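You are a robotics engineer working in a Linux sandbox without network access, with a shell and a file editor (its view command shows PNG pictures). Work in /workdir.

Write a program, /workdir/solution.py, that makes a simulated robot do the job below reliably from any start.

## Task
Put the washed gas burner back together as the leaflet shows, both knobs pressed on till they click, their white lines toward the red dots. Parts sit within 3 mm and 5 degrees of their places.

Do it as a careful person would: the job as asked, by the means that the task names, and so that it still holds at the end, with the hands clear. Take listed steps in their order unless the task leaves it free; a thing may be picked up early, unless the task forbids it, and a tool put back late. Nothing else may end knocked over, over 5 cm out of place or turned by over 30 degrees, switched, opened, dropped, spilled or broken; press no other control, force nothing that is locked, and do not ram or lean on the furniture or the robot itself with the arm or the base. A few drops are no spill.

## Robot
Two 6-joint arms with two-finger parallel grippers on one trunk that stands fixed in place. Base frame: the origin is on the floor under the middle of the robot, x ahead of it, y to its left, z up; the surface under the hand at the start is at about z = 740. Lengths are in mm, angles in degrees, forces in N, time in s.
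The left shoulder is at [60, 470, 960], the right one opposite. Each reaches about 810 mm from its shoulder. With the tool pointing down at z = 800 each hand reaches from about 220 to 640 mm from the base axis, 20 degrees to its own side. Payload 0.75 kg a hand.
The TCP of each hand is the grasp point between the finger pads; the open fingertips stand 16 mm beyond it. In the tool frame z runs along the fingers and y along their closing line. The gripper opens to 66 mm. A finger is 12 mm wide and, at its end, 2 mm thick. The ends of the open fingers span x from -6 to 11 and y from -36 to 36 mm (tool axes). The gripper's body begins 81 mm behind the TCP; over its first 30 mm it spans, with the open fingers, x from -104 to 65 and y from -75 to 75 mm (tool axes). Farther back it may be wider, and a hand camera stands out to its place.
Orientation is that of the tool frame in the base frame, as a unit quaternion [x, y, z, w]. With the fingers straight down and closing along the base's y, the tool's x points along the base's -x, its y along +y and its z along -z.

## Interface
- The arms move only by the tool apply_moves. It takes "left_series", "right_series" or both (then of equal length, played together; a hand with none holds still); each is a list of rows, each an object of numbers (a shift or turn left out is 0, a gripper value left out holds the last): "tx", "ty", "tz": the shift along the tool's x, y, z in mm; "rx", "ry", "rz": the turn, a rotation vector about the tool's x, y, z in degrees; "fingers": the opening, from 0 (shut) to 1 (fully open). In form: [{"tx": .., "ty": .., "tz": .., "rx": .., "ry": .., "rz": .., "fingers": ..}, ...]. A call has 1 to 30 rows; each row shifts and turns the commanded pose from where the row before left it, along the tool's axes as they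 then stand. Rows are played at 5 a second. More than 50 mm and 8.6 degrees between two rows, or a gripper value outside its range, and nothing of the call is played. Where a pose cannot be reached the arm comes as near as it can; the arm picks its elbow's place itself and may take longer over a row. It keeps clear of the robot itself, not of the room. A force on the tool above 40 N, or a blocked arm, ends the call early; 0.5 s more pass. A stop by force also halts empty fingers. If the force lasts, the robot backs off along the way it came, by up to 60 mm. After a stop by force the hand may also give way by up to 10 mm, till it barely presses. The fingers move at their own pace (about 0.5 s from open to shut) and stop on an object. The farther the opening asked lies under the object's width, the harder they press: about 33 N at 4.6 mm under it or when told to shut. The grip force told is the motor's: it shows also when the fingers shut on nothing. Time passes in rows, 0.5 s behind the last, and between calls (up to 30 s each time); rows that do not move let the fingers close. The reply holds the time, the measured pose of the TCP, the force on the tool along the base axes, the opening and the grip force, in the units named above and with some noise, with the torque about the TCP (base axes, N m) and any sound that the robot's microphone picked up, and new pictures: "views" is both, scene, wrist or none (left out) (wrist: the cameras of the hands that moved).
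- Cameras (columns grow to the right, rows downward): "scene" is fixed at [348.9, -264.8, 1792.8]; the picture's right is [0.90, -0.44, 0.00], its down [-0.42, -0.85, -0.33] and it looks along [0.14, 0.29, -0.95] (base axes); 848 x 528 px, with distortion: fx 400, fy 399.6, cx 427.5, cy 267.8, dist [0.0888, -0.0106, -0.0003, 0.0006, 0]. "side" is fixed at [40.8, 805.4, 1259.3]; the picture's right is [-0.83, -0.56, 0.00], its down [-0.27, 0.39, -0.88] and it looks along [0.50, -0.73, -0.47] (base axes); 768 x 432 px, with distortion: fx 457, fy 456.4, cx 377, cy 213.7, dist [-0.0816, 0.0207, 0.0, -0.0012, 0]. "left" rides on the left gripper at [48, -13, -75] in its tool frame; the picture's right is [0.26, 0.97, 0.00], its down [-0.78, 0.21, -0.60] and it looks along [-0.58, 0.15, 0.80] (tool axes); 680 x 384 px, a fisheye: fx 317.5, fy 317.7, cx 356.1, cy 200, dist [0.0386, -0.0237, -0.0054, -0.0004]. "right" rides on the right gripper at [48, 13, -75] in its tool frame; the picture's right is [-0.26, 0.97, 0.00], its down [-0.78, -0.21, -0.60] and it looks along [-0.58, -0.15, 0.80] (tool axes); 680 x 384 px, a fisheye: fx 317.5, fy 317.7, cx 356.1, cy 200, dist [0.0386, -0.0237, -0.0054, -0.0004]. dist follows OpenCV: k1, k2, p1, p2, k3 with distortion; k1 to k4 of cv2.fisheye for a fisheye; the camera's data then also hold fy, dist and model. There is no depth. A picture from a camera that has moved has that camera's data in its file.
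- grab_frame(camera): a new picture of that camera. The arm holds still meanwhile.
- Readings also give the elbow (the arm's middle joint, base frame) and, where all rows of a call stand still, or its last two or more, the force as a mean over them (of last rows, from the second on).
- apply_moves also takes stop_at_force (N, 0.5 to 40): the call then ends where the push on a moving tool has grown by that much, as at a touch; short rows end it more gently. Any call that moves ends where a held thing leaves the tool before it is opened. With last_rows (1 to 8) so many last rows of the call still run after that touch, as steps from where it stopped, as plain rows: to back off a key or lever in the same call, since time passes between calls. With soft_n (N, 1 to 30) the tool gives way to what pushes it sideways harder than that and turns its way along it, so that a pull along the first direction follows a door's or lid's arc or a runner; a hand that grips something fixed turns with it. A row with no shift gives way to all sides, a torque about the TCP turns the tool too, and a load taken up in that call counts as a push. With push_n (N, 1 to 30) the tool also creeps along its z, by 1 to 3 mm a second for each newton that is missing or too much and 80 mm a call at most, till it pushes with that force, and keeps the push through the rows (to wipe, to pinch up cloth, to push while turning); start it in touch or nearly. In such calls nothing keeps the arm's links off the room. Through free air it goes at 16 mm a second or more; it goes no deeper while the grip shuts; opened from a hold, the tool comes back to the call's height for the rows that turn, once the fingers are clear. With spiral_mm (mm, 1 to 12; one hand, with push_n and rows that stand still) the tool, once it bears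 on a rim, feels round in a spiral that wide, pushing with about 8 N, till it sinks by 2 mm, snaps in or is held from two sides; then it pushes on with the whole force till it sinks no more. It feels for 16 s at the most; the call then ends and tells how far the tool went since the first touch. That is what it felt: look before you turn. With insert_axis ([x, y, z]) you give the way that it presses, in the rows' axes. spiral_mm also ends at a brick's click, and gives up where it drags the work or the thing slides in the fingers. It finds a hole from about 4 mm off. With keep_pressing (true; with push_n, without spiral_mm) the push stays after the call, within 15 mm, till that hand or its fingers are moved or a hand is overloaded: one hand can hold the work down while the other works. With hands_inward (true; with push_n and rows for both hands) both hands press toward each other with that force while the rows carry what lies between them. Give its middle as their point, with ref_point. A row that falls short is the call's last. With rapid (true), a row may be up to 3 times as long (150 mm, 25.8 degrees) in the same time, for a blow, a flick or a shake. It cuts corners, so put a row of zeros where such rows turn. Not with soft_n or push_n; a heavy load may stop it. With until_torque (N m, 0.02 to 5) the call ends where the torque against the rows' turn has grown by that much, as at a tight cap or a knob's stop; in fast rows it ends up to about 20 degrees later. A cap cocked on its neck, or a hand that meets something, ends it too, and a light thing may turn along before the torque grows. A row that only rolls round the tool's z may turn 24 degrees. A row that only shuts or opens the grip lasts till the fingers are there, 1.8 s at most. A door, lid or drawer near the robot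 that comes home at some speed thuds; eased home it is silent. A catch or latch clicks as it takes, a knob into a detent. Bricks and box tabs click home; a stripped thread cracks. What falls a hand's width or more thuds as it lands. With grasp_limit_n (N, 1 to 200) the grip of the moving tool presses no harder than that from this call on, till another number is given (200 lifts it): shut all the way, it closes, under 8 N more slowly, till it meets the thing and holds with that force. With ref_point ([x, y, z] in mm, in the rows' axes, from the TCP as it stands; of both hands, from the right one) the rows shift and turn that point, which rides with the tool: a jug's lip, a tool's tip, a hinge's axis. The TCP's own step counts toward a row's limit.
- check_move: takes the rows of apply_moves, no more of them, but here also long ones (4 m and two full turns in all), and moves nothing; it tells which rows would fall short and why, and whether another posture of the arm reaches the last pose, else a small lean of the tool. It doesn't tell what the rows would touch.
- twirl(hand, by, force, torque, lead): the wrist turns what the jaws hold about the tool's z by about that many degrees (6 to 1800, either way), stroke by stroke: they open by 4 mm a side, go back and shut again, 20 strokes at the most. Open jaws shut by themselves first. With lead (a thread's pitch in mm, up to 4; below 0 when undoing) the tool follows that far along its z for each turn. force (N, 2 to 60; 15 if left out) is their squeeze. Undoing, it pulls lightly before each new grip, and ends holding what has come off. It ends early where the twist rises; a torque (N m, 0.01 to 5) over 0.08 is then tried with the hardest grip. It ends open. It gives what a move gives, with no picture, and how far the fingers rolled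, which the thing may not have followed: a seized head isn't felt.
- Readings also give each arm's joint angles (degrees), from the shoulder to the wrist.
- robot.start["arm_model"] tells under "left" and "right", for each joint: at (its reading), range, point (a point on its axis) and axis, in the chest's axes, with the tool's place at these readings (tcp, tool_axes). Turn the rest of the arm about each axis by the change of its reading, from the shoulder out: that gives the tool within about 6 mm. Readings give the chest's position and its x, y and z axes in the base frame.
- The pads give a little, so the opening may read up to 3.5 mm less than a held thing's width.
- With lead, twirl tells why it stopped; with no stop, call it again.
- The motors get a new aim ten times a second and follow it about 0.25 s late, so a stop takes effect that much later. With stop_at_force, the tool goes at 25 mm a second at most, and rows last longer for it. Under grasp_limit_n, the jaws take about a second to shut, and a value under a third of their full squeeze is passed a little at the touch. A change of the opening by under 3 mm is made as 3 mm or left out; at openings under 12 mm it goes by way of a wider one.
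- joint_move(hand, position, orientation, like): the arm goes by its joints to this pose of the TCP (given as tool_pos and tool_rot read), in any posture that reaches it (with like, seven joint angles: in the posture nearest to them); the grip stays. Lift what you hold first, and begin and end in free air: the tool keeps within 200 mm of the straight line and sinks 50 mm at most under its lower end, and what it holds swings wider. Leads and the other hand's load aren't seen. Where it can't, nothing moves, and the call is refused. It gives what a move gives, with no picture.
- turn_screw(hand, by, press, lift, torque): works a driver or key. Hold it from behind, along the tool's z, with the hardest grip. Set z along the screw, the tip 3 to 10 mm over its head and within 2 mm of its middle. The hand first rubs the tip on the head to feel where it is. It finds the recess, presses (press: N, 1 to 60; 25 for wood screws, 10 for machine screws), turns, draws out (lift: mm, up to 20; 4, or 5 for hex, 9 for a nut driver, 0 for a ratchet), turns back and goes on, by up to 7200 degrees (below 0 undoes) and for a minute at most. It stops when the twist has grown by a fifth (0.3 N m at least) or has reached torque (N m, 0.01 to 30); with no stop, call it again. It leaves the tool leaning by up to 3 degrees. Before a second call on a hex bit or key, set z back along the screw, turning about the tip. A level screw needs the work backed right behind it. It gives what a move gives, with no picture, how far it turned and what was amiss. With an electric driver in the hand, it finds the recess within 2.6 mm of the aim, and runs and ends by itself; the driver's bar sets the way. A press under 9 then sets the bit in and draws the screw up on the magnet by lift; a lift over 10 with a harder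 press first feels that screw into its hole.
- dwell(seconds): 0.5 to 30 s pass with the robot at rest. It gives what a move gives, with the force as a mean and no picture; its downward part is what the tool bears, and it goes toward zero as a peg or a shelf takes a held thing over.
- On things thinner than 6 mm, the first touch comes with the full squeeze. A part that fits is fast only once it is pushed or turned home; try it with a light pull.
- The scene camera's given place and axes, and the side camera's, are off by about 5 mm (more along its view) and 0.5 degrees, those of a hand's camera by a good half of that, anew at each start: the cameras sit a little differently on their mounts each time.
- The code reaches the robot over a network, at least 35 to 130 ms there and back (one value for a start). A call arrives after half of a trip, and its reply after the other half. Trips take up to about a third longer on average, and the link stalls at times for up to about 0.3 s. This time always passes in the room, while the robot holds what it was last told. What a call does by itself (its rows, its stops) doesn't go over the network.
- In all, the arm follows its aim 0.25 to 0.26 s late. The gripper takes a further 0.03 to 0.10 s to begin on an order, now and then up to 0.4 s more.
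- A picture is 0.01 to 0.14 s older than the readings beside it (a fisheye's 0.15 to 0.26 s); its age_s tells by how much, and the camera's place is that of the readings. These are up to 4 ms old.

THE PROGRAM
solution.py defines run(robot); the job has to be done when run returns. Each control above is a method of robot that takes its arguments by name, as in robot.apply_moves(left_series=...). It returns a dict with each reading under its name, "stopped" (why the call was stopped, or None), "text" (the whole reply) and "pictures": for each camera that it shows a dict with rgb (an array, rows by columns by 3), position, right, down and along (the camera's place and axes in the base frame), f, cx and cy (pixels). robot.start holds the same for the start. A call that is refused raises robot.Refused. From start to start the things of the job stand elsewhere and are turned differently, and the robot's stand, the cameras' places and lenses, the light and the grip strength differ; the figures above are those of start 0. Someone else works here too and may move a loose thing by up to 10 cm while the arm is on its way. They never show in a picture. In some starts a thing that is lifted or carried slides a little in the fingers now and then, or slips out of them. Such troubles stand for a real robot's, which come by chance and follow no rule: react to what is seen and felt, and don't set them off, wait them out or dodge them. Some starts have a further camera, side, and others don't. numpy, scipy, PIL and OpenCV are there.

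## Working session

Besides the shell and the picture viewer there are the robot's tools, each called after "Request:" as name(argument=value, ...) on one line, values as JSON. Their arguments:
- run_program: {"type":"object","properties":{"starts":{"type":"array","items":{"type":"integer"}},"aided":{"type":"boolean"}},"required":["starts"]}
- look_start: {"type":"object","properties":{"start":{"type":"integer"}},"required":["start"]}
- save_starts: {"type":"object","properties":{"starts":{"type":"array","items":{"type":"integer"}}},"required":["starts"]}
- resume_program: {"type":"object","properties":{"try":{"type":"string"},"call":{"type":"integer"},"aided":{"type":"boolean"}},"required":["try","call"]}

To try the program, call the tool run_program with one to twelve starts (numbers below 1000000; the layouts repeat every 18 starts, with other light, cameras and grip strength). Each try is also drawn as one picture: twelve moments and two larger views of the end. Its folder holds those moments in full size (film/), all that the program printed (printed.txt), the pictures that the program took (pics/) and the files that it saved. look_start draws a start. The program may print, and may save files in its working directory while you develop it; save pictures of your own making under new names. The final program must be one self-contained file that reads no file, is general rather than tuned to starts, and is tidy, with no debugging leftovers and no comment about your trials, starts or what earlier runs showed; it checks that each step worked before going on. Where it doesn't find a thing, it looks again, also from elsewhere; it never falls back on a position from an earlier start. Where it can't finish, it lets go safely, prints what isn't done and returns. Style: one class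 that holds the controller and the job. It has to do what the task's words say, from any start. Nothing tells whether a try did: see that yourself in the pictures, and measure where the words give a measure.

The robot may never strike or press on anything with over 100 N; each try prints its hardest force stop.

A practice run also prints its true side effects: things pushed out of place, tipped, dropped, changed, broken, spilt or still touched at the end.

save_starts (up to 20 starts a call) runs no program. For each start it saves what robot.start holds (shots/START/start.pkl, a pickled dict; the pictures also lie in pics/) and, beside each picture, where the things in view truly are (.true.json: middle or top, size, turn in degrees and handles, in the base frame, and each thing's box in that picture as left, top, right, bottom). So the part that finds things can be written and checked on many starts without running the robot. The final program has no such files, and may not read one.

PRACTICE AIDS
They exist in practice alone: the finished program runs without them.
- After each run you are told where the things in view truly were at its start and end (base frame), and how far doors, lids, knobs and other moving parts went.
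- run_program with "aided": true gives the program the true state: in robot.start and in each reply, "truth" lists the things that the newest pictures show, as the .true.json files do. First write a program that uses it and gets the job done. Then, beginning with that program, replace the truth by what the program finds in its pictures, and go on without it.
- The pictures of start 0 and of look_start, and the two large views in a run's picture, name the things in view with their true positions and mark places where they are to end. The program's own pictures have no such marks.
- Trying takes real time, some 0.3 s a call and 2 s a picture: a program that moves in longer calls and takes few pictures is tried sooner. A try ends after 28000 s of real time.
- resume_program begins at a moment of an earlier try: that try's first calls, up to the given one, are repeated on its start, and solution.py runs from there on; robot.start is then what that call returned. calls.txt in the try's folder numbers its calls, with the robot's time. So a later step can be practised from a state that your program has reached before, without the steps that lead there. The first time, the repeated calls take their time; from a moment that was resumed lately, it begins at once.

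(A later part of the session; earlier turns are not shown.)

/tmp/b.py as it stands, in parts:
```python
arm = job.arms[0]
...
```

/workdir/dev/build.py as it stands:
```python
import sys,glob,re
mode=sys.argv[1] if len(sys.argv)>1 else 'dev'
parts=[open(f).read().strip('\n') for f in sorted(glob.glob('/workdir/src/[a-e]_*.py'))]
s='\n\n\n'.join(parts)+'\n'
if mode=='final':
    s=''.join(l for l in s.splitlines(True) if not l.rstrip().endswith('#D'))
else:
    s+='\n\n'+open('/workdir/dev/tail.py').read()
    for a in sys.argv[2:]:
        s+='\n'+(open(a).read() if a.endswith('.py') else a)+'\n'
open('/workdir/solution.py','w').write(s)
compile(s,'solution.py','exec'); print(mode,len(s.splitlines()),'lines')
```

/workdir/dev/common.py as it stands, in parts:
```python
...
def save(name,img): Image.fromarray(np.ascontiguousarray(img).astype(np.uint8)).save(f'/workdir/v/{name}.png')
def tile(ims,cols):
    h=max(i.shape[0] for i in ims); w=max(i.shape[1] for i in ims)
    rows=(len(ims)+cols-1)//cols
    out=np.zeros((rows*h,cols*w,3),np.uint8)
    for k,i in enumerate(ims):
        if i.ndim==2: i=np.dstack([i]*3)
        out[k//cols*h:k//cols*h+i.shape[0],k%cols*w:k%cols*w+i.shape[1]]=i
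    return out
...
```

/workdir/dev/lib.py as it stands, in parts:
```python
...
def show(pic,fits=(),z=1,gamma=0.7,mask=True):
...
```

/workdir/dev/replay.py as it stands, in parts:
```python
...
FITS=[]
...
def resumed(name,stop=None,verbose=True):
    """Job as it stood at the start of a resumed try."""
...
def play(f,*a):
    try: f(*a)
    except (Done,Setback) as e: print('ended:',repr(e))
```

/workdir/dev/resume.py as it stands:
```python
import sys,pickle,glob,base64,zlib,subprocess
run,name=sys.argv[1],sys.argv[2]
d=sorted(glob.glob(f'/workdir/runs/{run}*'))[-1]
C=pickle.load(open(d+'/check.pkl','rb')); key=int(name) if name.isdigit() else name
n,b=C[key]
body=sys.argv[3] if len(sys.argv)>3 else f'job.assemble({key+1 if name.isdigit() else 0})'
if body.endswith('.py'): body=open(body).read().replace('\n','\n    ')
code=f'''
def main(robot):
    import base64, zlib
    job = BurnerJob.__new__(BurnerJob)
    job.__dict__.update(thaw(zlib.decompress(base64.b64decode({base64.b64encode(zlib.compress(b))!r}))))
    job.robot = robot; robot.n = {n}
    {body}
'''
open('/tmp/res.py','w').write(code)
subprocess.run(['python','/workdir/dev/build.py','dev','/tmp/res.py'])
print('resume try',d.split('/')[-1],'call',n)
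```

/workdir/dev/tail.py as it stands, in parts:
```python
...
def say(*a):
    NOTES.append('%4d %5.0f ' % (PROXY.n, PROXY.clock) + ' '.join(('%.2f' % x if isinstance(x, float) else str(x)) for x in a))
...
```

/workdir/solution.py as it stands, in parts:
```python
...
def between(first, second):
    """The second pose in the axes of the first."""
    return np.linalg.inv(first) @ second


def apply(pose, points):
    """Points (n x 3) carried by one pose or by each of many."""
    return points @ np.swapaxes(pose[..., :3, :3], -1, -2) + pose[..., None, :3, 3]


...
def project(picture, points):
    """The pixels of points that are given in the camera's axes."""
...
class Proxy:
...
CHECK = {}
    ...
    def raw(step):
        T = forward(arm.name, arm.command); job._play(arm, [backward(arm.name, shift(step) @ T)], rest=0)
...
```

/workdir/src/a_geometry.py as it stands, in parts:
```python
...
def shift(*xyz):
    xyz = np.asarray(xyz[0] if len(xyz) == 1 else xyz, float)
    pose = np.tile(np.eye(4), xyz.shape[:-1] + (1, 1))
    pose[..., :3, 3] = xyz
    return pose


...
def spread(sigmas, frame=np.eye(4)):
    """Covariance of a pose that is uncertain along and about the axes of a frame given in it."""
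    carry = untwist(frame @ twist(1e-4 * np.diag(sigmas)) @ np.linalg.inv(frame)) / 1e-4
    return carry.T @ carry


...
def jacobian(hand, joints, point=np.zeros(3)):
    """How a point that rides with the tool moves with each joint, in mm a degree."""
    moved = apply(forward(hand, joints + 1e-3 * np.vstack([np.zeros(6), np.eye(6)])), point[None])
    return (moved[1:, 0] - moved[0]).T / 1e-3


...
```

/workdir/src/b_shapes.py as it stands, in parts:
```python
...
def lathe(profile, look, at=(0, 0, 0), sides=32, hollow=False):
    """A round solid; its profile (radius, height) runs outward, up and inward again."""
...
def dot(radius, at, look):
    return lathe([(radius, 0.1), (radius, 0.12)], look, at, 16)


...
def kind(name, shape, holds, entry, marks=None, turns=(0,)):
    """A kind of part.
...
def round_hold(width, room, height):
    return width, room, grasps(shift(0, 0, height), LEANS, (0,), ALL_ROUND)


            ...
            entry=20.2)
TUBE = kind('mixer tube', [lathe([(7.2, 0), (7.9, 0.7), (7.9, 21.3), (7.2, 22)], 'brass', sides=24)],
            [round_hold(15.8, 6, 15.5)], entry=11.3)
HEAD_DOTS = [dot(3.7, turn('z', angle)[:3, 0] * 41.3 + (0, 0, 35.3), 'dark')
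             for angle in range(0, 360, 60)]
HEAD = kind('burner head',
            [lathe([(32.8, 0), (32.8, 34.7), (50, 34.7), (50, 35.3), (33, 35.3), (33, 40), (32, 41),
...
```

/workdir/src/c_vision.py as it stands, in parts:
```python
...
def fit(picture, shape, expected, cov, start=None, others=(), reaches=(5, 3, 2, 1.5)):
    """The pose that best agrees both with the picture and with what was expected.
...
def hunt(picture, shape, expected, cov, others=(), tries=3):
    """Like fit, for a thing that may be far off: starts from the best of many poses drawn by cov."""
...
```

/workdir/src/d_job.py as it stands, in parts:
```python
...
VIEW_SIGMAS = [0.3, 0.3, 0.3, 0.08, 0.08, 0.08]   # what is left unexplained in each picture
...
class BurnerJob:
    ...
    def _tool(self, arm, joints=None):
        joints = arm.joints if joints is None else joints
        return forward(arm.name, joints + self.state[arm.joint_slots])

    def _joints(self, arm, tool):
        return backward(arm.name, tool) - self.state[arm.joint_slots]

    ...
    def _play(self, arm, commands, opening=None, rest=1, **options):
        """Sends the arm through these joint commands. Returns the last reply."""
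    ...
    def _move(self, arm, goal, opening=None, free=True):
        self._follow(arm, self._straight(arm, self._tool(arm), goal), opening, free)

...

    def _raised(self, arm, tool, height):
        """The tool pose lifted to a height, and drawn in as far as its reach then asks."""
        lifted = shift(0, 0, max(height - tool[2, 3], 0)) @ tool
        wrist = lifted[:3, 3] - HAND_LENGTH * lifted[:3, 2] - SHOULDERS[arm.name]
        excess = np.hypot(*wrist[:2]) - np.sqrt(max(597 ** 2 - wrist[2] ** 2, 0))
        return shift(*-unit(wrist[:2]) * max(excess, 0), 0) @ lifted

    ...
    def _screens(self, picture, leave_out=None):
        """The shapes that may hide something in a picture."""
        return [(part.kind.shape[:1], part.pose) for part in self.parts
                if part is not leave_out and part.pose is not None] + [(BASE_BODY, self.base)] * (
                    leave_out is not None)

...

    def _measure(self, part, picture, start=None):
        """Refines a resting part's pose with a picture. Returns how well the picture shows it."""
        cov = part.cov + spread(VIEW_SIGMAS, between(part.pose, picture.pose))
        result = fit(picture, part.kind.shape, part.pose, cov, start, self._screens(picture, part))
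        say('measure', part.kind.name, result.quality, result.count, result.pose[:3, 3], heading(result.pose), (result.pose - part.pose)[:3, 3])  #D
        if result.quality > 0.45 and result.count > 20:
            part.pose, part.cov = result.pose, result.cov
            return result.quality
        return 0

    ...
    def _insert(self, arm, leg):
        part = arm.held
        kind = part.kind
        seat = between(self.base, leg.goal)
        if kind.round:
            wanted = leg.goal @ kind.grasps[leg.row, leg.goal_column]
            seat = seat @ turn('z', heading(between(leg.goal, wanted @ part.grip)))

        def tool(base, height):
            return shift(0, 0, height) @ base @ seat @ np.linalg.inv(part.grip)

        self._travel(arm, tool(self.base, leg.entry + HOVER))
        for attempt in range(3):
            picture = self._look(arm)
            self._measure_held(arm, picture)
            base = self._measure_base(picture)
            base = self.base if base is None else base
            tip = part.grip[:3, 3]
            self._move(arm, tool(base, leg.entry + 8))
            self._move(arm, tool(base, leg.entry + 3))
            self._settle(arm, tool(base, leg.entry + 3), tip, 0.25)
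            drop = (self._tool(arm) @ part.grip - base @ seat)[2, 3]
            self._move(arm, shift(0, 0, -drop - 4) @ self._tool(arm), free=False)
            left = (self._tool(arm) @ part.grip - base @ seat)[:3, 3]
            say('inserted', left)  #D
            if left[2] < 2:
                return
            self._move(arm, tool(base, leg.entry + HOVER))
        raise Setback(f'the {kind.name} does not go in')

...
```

```bash
cd /workdir; cat $(ls -d runs/* | tail -1)/notes.txt | grep -v ' move ' | cut -c1-220
```

```text
  85   211 jm  0.00  0.00  0.00  0.00  0.00  0.00 | -0.02  0.40 -0.05 -0.01 -0.04  0.00
  86   212 jm  0.00  0.00  0.00  0.00  0.10  0.00 | -0.03  0.40  0.18 -0.01 -0.02  0.00
  87   212 jm  0.00  0.00  0.00  0.00  0.20  0.00 | -0.03  0.40  0.23 -0.01 -0.07  0.00
  88   213 jm  0.00  0.00  0.00  0.00  0.30  0.00 | -0.01  0.41  0.43  0.00 -0.08  0.00
  89   214 jm  0.00  0.00  0.00  0.00  0.40  0.00 | -0.00  0.43  0.41  0.00 -0.00  0.00
  90   215 jm  0.00  0.00  0.00  0.00  0.50  0.00 | -0.04  0.43  0.39  0.09  0.39  0.20
  91   215 jm  0.00  0.00  0.00  0.00  0.60  0.00 | -0.03  0.45  0.40  0.19  0.58  0.00
  92   216 jm  0.00  0.00  0.00  0.00  0.70  0.00 | -0.02  0.47  0.38  0.19  0.59  0.00
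  93   217 jm  0.00  0.00  0.00  0.00  0.80  0.00 | -0.03  0.48  0.40  0.19  0.61  0.00
  94   218 jm  0.00  0.00  0.00  0.00  0.90  0.00 | -0.04  0.48  0.41  0.19  0.61  0.00
  95   219 jm  0.00  0.00  0.00  0.00  0.80  0.00 | -0.03  0.48  0.46  0.19  0.58  0.00
  96   220 jm  0.00  0.00  0.00  0.00  0.70  0.00 | -0.03  0.48  0.47  0.19  0.59  0.00
  97   220 jm  0.00  0.00  0.00  0.00  0.60  0.00 | -0.03  0.49  0.47  0.19  0.58  0.00
  98   221 jm  0.00  0.00  0.00  0.00  0.50  0.00 | -0.04  0.49  0.45  0.18  0.57  0.00
  99   222 jm  0.00  0.00  0.00  0.00  0.40  0.00 | -0.04  0.50  0.45  0.18  0.57  0.00
 100   223 jm  0.00  0.00  0.00  0.00  0.30  0.00 | -0.03  0.56  0.41  0.19  0.62  0.00
 101   224 jm  0.00  0.00  0.00  0.00  0.20  0.00 | -0.04  0.57  0.39  0.19  0.61  0.00
 102   224 jm  0.00  0.00  0.00  0.00  0.10  0.00 | -0.03  0.60  0.38  0.19  0.39  0.00
 103   225 jm  0.00  0.00  0.00  0.00  0.00  0.00 | -0.03  0.60  0.37  0.19  0.38  0.00
 104   226 jm  0.00  0.00  0.00  0.00 -0.10  0.00 | -0.03  0.61  0.36  0.19  0.37  0.00
 105   227 jm  0.00  0.00  0.00  0.00 -0.20  0.00 | -0.01  0.59  0.40  0.20  0.11  0.00
 106   227 jm  0.00  0.00  0.00  0.00 -0.30  0.00 | -0.01  0.61  0.39  0.20  0.09  0.00
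 107   228 jm  0.06  0.00  0.00  0.00 -0.30  0.00 | -0.01  0.64  0.34  0.20  0.11  0.00
 108   229 jm  0.12  0.00  0.00  0.00 -0.30  0.00 | -0.01  0.65  0.32  0.20  0.13  0.00
 109   230 jm  0.18  0.00  0.00  0.00 -0.30  0.00 | -0.02  0.65  0.34  0.20 -0.35  0.10
 110   231 jm  0.24  0.00  0.00  0.00 -0.30  0.00 | -0.01  0.63  0.39  0.19 -0.38  0.10
 111   231 jm  0.30  0.00  0.00  0.00 -0.30  0.00 |  0.01  0.64  0.39  0.20 -0.39  0.00
 112   232 jm  0.36  0.00  0.00  0.00 -0.30  0.00 |  0.17  0.65  0.40  0.19 -0.38  0.00
 113   233 jm  0.42  0.00  0.00  0.00 -0.30  0.00 |  0.18  0.66  0.40  0.19 -0.38  0.00
 114   234 jm  0.48  0.00  0.00  0.00 -0.30  0.00 |  0.26  0.68  0.38  0.19 -0.40  0.00
 115   235 jm  0.54  0.00  0.00  0.00 -0.30  0.00 |  0.32  0.67  0.41  0.21 -0.38  0.10
 116   235 jm  0.48  0.00  0.00  0.00 -0.30  0.00 |  0.33  0.67  0.41  0.21 -0.38  0.10
 117   236 jm  0.42  0.00  0.00  0.00 -0.30  0.00 |  0.34  0.67  0.42  0.21 -0.38  0.10
 118   237 jm  0.36  0.00  0.00  0.00 -0.30  0.00 |  0.33  0.68  0.43  0.21 -0.37  0.10
 119   238 jm  0.30  0.00  0.00  0.00 -0.30  0.00 |  0.33  0.69  0.43  0.21 -0.37  0.10
 120   238 jm  0.24  0.00  0.00  0.00 -0.30  0.00 |  0.33  0.69  0.44  0.21 -0.37  0.10
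 121   239 jm  0.18  0.00  0.00  0.00 -0.30  0.00 |  0.33  0.67  0.49  0.21 -0.40  0.10
 122   240 jm  0.12  0.00  0.00  0.00 -0.30  0.00 |  0.22  0.67  0.48  0.20 -0.41  0.00
 123   241 jm  0.06  0.00  0.00  0.00 -0.30  0.00 |  0.21  0.66  0.52  0.21 -0.47  0.00
 124   242 jm  0.00  0.00  0.00  0.00 -0.30  0.00 |  0.06  0.71  0.50  0.19 -0.50 -0.10
 125   242 jm -0.06  0.00  0.00  0.00 -0.30  0.00 |  0.03  0.69  0.52  0.21 -0.28 -0.10
 134   253 RES 545 0 3  0.7 -0.7  1.3 |  0.2 -0.9  0.5 | -1.3 -0.6 -2.9 | -1.4 -0.7 -0.5 | -0.6 -0.8 -2.5 |  0.4  0.6  0.1 |  1.1  0.7  2.5
 143   261 RES 545 0 3 -0.8 -0.5  0.3 | -0.4 -1.0  2.4 |  0.1 -1.0  4.2 |  0.1 -1.1  2.6 | -0.4 -0.4  1.4 |  0.4  0.4  3.9 |  2.3  0.7  6.9
 152   270 RES 545 1 3 -0.4 -0.8  0.3 |  0.3  0.6  2.5 |  0.2  2.0  0.4 | -0.1 -1.7  0.2 |  0.4 -0.2  0.1 | -0.4 -0.2 -1.7 | -0.3 -0.3  0.8
 161   278 RES 545 1 3  2.3  1.8  2.8 |  0.0  0.3 -3.6 | -0.1  0.1 -1.0 | -0.8 -1.3  0.0 | -0.3  1.0  3.2 |  1.1  1.0  4.2 |  0.5  0.9 -0.2
 170   287 RES 545 1 4.50 -0.8 -1.3 -3.8 | -0.9  0.2  0.5 |  0.6  0.5  4.8 |  0.2  0.0  2.2 | -0.1  0.5  2.5 |  1.0 -0.1  4.6 | -0.5 -0.0  1.2
 179   295 RES 545 1 4.50  0.1 -0.4  2.4 |  1.7  0.7  4.7 | -1.2 -0.5 -3.1 | -1.2 -0.3 -0.2 | -0.7 -0.7 -0.2 |  0.6  0.5  1.0 |  1.5  0.6  3.0
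 188   305 RES 407 0 3 -0.6  0.1  0.3 | -0.1  0.0 -0.4 |  0.1 -0.5 -0.2 |  0.2 -0.6 -0.3 | -0.1 -0.7  1.0 |  0.5 -1.0 -0.9 | -0.0 -0.9  0.3
 197   314 RES 407 0 3  0.5 -0.2  0.2 | -0.6 -0.0 -0.1 | -0.4 -0.3 -0.8 |  0.3 -0.4  0.3 |  0.2 -0.4  1.5 |  0.6 -0.6  0.1 | -0.7 -0.6  0.1
 206   322 RES 407 1 3 -0.5 -2.6  0.6 |  0.3 -0.9  0.8 |  0.3  0.4 -0.3 |  0.5  1.6  0.8 | -0.6 -0.3  0.1 |  0.3 -0.6 -0.7 | -0.1 -0.6  0.2
 215   330 RES 407 1 3 -1.2 -1.3 -1.1 | -0.3  0.5  0.4 | -0.5 -0.8  0.3 |  0.5  1.0 -0.1 |  0.9 -0.1 -0.5 | -0.4 -0.1  0.2 | -0.2  0.2  0.7
 224   339 RES 407 1 4.50  2.0  0.7  1.5 |  0.7 -0.1 -0.2 | -0.4  0.5  0.5 |  0.4 -0.7 -0.1 | -0.3 -0.3 -0.7 | -0.2 -0.6 -0.1 | -0.3 -0.7  0.7
 233   347 RES 407 1 4.50  0.7  0.4  0.1 |  0.3 -0.8 -1.1 | -0.2  0.0 -0.1 |  0.8 -0.7 -0.0 | -0.1  1.6  0.5 | -0.5  1.6  0.2 | -0.2  1.1 -0.2
 242   358 RES 600 0 3 -0.4 -1.6 -3.2 | -0.1 -0.8 -2.7 | -0.1  0.6  0.2 |  0.7  0.4  2.6 |  0.8  0.1  1.4 |  0.2 -0.1  0.3 | -0.3 -0.1 -0.3
 251   366 RES 600 0 3  0.3 -0.5  0.6 |  0.3 -0.5  2.5 | -1.1 -0.9 -1.1 | -1.1 -0.9  1.8 |  0.2 -1.1  6.1 |  1.7 -1.6  7.5 | -0.5  0.4 -1.4
 260   374 RES 600 1 3 -0.4 -0.4  0.7 | -0.1 -1.0  1.2 |  0.4  0.1  0.9 |  0.7  0.7  0.5 | -0.7 -0.4 -1.5 | -1.2 -0.5 -2.0 | -1.3 -0.4 -1.7
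 269   383 RES 600 1 3  2.5 -1.2  5.9 | -1.4  1.3 -8.3 | -2.7  0.4 -6.6 |  1.3 -0.2  8.0 |  1.8 -1.2  5.6 |  0.1  0.1 -0.9 | -0.0  0.4  0.8
 278   391 RES 600 1 4.50  0.3 -0.8  7.8 |  0.9 -0.3  6.2 | -0.2 -0.9  1.7 | -0.1  0.1  2.9 | -0.8 -1.6  2.8 |  0.8 -2.1  3.4 | -0.9 -2.1 -0.7
 287   400 RES 600 1 4.50  0.5 -1.3  3.5 | -0.1  1.1 -0.4 | -0.6 -0.5 -0.4 |  0.0  0.1  0.4 |  1.0 -1.9  1.8 | -1.3 -1.2 -3.2 | -1.5  1.4 -3.3
 296   412 RES 440 0 3 -0.3  0.8  0.6 |  0.6  0.3 -0.6 |  0.4 -0.5 -0.2 | -0.5 -0.5 -0.3 | -0.3 -0.8 -0.1 |  0.3 -1.3 -0.6 |  0.0  0.2  0.7
 305   420 RES 440 0 3 -0.0 -0.1  0.4 |  1.1 -0.3 -0.8 | -0.3 -0.7  0.1 | -0.0 -0.8 -0.5 |  0.2 -1.2 -0.6 | -0.2 -1.2 -0.1 | -0.5  0.2  0.1
 314   429 RES 440 1 3  0.7  1.3 -0.2 | -0.6  1.1  0.2 | -0.5 -0.3 -1.2 |  0.5  0.4  0.1 | -0.0 -0.5  0.5 | -1.2 -0.7 -0.1 | -0.5 -0.9  0.1
 323   437 RES 440 1 3  0.4 -0.4 -1.3 | -1.0  0.2 -0.6 |  0.2  1.2  1.1 | -0.7 -0.1 -0.6 |  0.5  0.4 -0.1 | -0.2  0.4 -0.4 | -0.3  0.2  0.3
 332   446 RES 440 1 4.50 -0.7 -0.9  1.3 | -0.6  0.1 -1.1 |  0.1  0.8  0.2 |  0.5 -0.9  0.6 |  0.2  0.2 -0.9 | -1.2  0.1 -0.4 | -0.3 -0.8  0.4
 341   454 RES 440 1 4.50  0.8 -0.0  0.8 | -1.1 -0.1 -0.6 |  0.7  0.2 -0.1 | -0.6 -0.0  0.8 |  0.6  0.5 -0.4 |  0.1  0.7 -0.9 | -0.5  0.5  0.4
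```

```bash
cd /workdir
dev/x <<'E'
J,M=resumed('007',verbose=False); play(J.assemble,0)
ims=[]
for n in (83,85,87):
    f=[f for f in FITS if f[0]==n][-1]; c=project(f[1],apply(between(f[1].pose,f[3]),np.array([[0,0,11.]])))[0].astype(int)
    z=2 if n==83 else 6; w=300//z; im=show(f[1],[f[4]],z); raw=show(f[1],[],z,mask=False)
    x0=max(c[0]-w,0);y0=max(c[1]-w,0)
    ims+=[a[y0*z:(y0+2*w)*z,x0*z:(x0+2*w)*z] for a in (im,)]
    if n==87: ims.append(raw[y0*z:(y0+2*w)*z,x0*z:(x0+2*w)*z])
save('f',tile(ims,2))
E
```

```text
ended: Setback('the mixer tube is not where it was seen')
```

View /workdir/v/f.png

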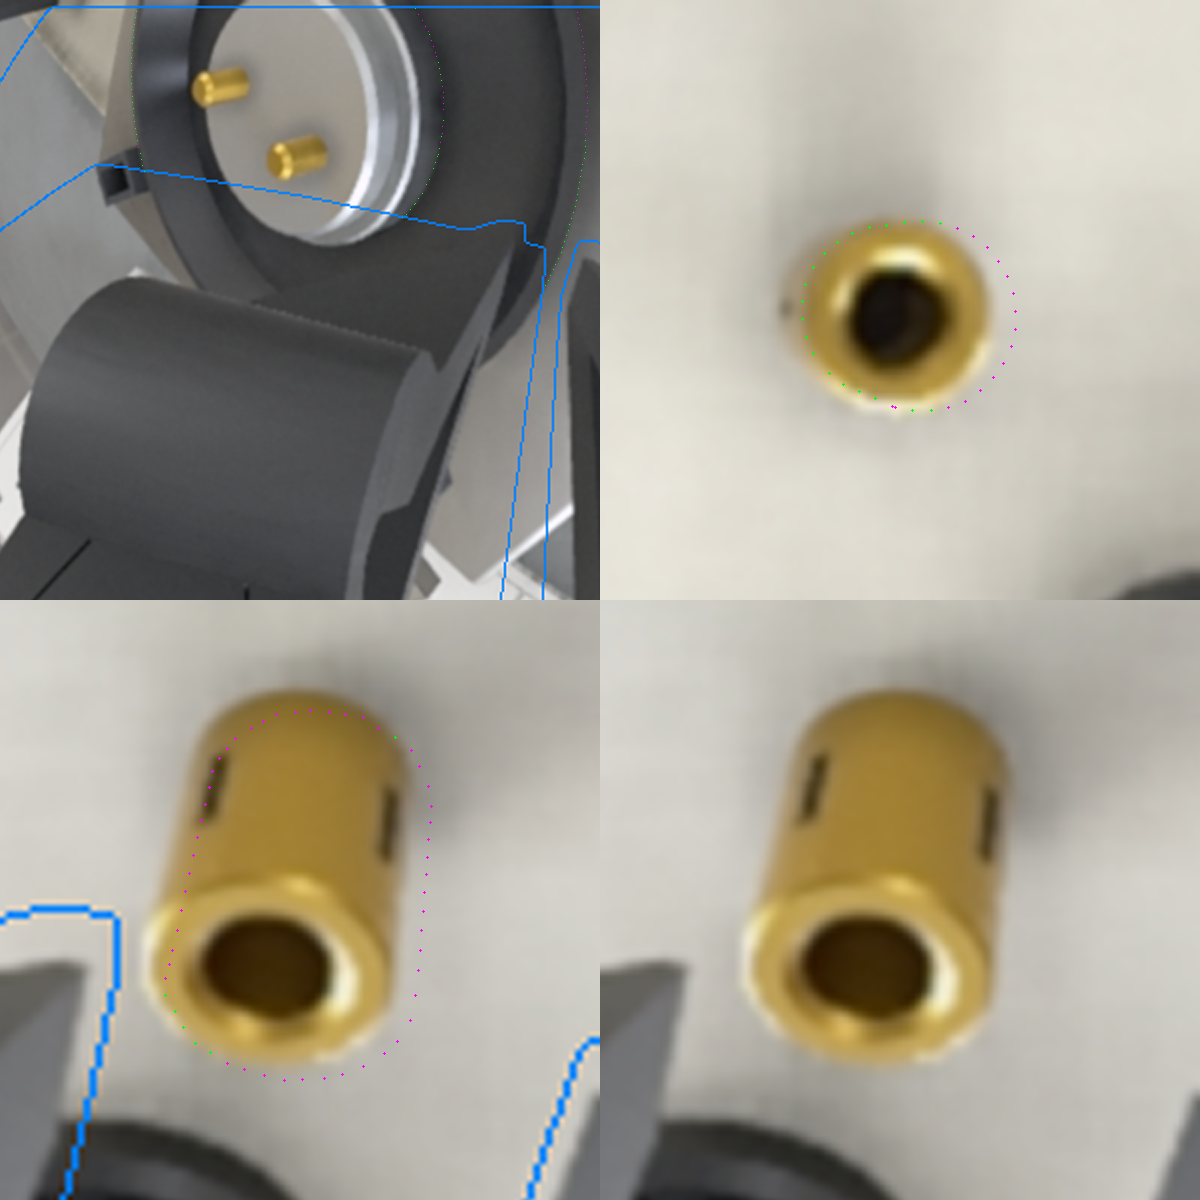

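```bash
cd /workdir; python - <<'E'
p='/workdir/src/b_shapes.py'; s=open(p).read()
old=s[s.index("TUBE = kind("):s.index("HEAD_DOTS =")]
s=s.replace(old,'''TUBE = kind('mixer tube',
            [lathe([(7.2, 0), (7.9, 0.7), (7.9, 21.3), (7.2, 22), (5.5, 22), (4.2, 20.5)], 'brass',
                   sides=24), dot(4.2, (0, 0, 20.5), 'dark')],
            [round_hold(15.8, 6, 15.5)], entry=11.3)
''')
open(p,'w').write(s)
p='/workdir/src/d_job.py'; s=open(p).read()
s=s.replace('''        cov = part.cov + spread(VIEW_SIGMAS, between(part.pose, picture.pose))
        result = fit(picture, part.kind.shape, part.pose, cov, start, self._screens(picture, part))''','''        cov = part.cov + spread([1, 1, 0.5, 0.1, 0.1, 0.3])
        result = hunt(picture, part.kind.shape, part.pose, cov, self._screens(picture, part))''')
s=s.replace("def _measure(self, part, picture, start=None):","def _measure(self, part, picture):")
old=s[s.index("            self._move(arm, tool(base, leg.entry + 8))"):s.index("            say('inserted'")]
s=s.replace(old,'''            self._move(arm, tool(base, leg.entry + 9))
            left = self._descend(arm, tip, (base @ seat)[:3, 3], leg.entry, tool(base, 0))
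''')
s=s.replace('''    def _raised(self''','''    def _descend(self, arm, point, target, entry, final):
        """Lowers a point that rides with the tool onto its target, till it sinks no more."""
        stalled = 0
        for _ in range(40):
            tool = self._tool(arm)
            left = apply(tool, point[None])[0] - target
            if stalled > 9 or left[2] < -3:
                break
            step = self._joints(arm, shift(0, 0, -3) @ tool) - arm.joints
            if left[2] > entry - 4:
                rates = jacobian(arm.name, arm.joints + self.state[arm.joint_slots], point)
                share = np.array([0.6, 0, 0, 0.5, 1, 0])
                step -= 0.8 * share * (np.linalg.pinv(rates[:2] * share) @ np.clip(left[:2], -2, 2))
            reply = self._play(arm, [arm.command + step], rest=0)
            sunk = left[2] + target[2] - apply(self._tool(arm), point[None])[0, 2]
            stalled = max(stalled + 3 - sunk, 0) if sunk < 1.5 else 0
            say('   down', apply(self._tool(arm), point[None])[0] - target, 'stalled', float(stalled), reply[arm.name + '_contact_force'])  #D
        return left

    def _raised(self''')
s=s.replace("for attempt in range(3):","for attempt in range(5):")
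open(p,'w').write(s)
E
dev/x <<'E'
J,M=resumed('007',verbose=True,stop=47); play(J.assemble,0)
J,M=job('007',0); M.L=[M.L[0]]*45+M.L; M.stop=87; spy(M); play(J.assemble,1)
E
python dev/resume.py 007 0
```

```text
46    move left 15 miss [0.3  1.66 0.53] dq [-0.01 -0.03  0.01  0.95  0.13 -1.12] mid [-0.16 -1.25 -0.18  0.43 -0.15 -0.52]
47 measure drip bowl 0.97 253 [594.98 320.6  742.17] -2.01 [-0.98 -0.94 -2.04]
47 LEG drip bowl left 1 1 True 4.41 28.00
ended: Done('end of log')
84    move left 16 miss [3.61 0.12 2.83] dq [ 0.13 -0.03 -0.74 -0.06  0.28  0.11] mid [ 0.14 -1.28 -0.67 -0.19  0.19  0.27]
85 measure mixer tube 0.84 38 [441.87 366.54 743.74] -0.12 [ 1.37 -1.92 -0.48]
85 LEG mixer tube left 6 3 True 3.33 20.00
86    move left 21 miss [ 1.56 -1.76  1.26] dq [ -0.29   4.52  -8.99  -6.83  13.45 -20.91] mid [ 0.01 -1.24  0.07 -0.13 -0.09  0.15]
87 measure mixer tube 0.90 69 [442.15 366.25 743.64] 1.00 [ 0.29 -0.29 -0.1 ]
ended: Done('end of log')
dev 1290 lines
resume try 007_start0 call 83
```

Request:
resume_program(try="007_start0", call=83, aided=true)

```text
start 0: the program ran to its end; ended at 655 s after 354 calls; force stops 0; side effects: burner prong2 is still touched; picture: runs/010_start0/film.png
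truly, at the start (base frame, mm): boiling ring middle [526.0, 70.0, 791.0], turned -91.0 degrees; drip bowl middle [590.0, 328.0, 752.0], turned 6.0 degrees; mixer tube middle [437.0, 372.0, 755.0], turned 122.0 degrees; mixer tube middle [580.0, 477.0, 755.0], turned -45.0 degrees; burner head middle [414.0, 266.0, 770.0], turned 167.0 degrees; flame ring middle [448.0, -206.0, 750.0], turned -90.0 degrees; burner crown middle [512.0, -294.0, 757.0], turned -177.0 degrees; burner cap middle [398.0, -317.0, 752.0], turned 37.0 degrees; pan prong middle [578.0, -202.0, 790.0], turned -90.0 degrees; pan prong middle [638.0, -202.0, 790.0], turned -90.0 degrees; pan prong middle [578.0, -302.0, 790.0], turned -90.0 degrees; pan prong middle [638.0, -302.0, 790.0], turned -90.0 degrees; gas knob middle [367.0, 447.0, 756.0], turned 42.0 degrees; gas knob middle [455.0, 425.0, 756.0], turned -88.0 degrees; cream prong tray middle [523.0, -261.0, 751.0], turned -90.0 degrees; cream bowl tray middle [501.0, 352.0, 746.0], turned -88.0 degrees
truly, at the end (base frame, mm): boiling ring middle [526.0, 70.0, 791.0], turned -91.0 degrees; drip bowl middle [545.0, 69.0, 819.0], turned 6.0 degrees; mixer tube middle [545.0, 54.0, 841.0], turned 37.0 degrees; mixer tube middle [545.0, 84.0, 841.0], turned -46.0 degrees; burner head middle [544.0, 69.0, 848.0], turned 118.0 degrees; flame ring middle [544.0, 69.0, 864.0], turned 28.0 degrees; burner crown middle [545.0, 70.0, 870.0], turned -90.0 degrees; burner cap middle [545.0, 70.0, 884.0], turned -86.0 degrees; pan prong middle [576.0, -202.0, 790.0], turned -91.0 degrees; pan prong middle [636.0, -203.0, 790.0], turned -91.0 degrees; pan prong middle [460.0, -15.0, 888.0], turned 44.0 degrees; pan prong middle [635.0, -303.0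, 790.0], turned -91.0 degrees; gas knob middle [367.0, 447.0, 756.0], turned 42.0 degrees; gas knob middle [455.0, 425.0, 756.0], turned -88.0 degrees; cream prong tray middle [520.0, -262.0, 751.0], turned -91.0 degrees; burner leaflet middle [831.0, 126.0, 873.0], turned -79.0 degrees
Traceback (most recent call last):
  File "solution.py", line 1276, in run
    main(PROXY)
    ~~~~^^^^^^^
  File "solution.py", line 1289, in main
    job.assemble(1)
    ~~~~~~~~~~~~^^^
  File "solution.py", line 1219, in assemble
    self._fit_part(min(loose, key=lambda part: part.pose[0, 3] + 0.05 * part.pose[1, 3]), seat)
    ~~~~~~~~~~~~~~^^^^^^^^^^^^^^^^^^^^^^^^^^^^^^^^^^^^^^^^^^^^^^^^^^^^^^^^^^^^^^^^^^^^^^^^^^^^^
  File "solution.py", line 1186, in _fit_part
    self._insert(leg.arm, leg)
    ~~~~~~~~~~~~^^^^^^^^^^^^^^
  File "solution.py", line 1169, in _insert
    raise Setback(f'the {kind.name} does not go in')
<run_path>.Setback: the pan prong does not go in
```

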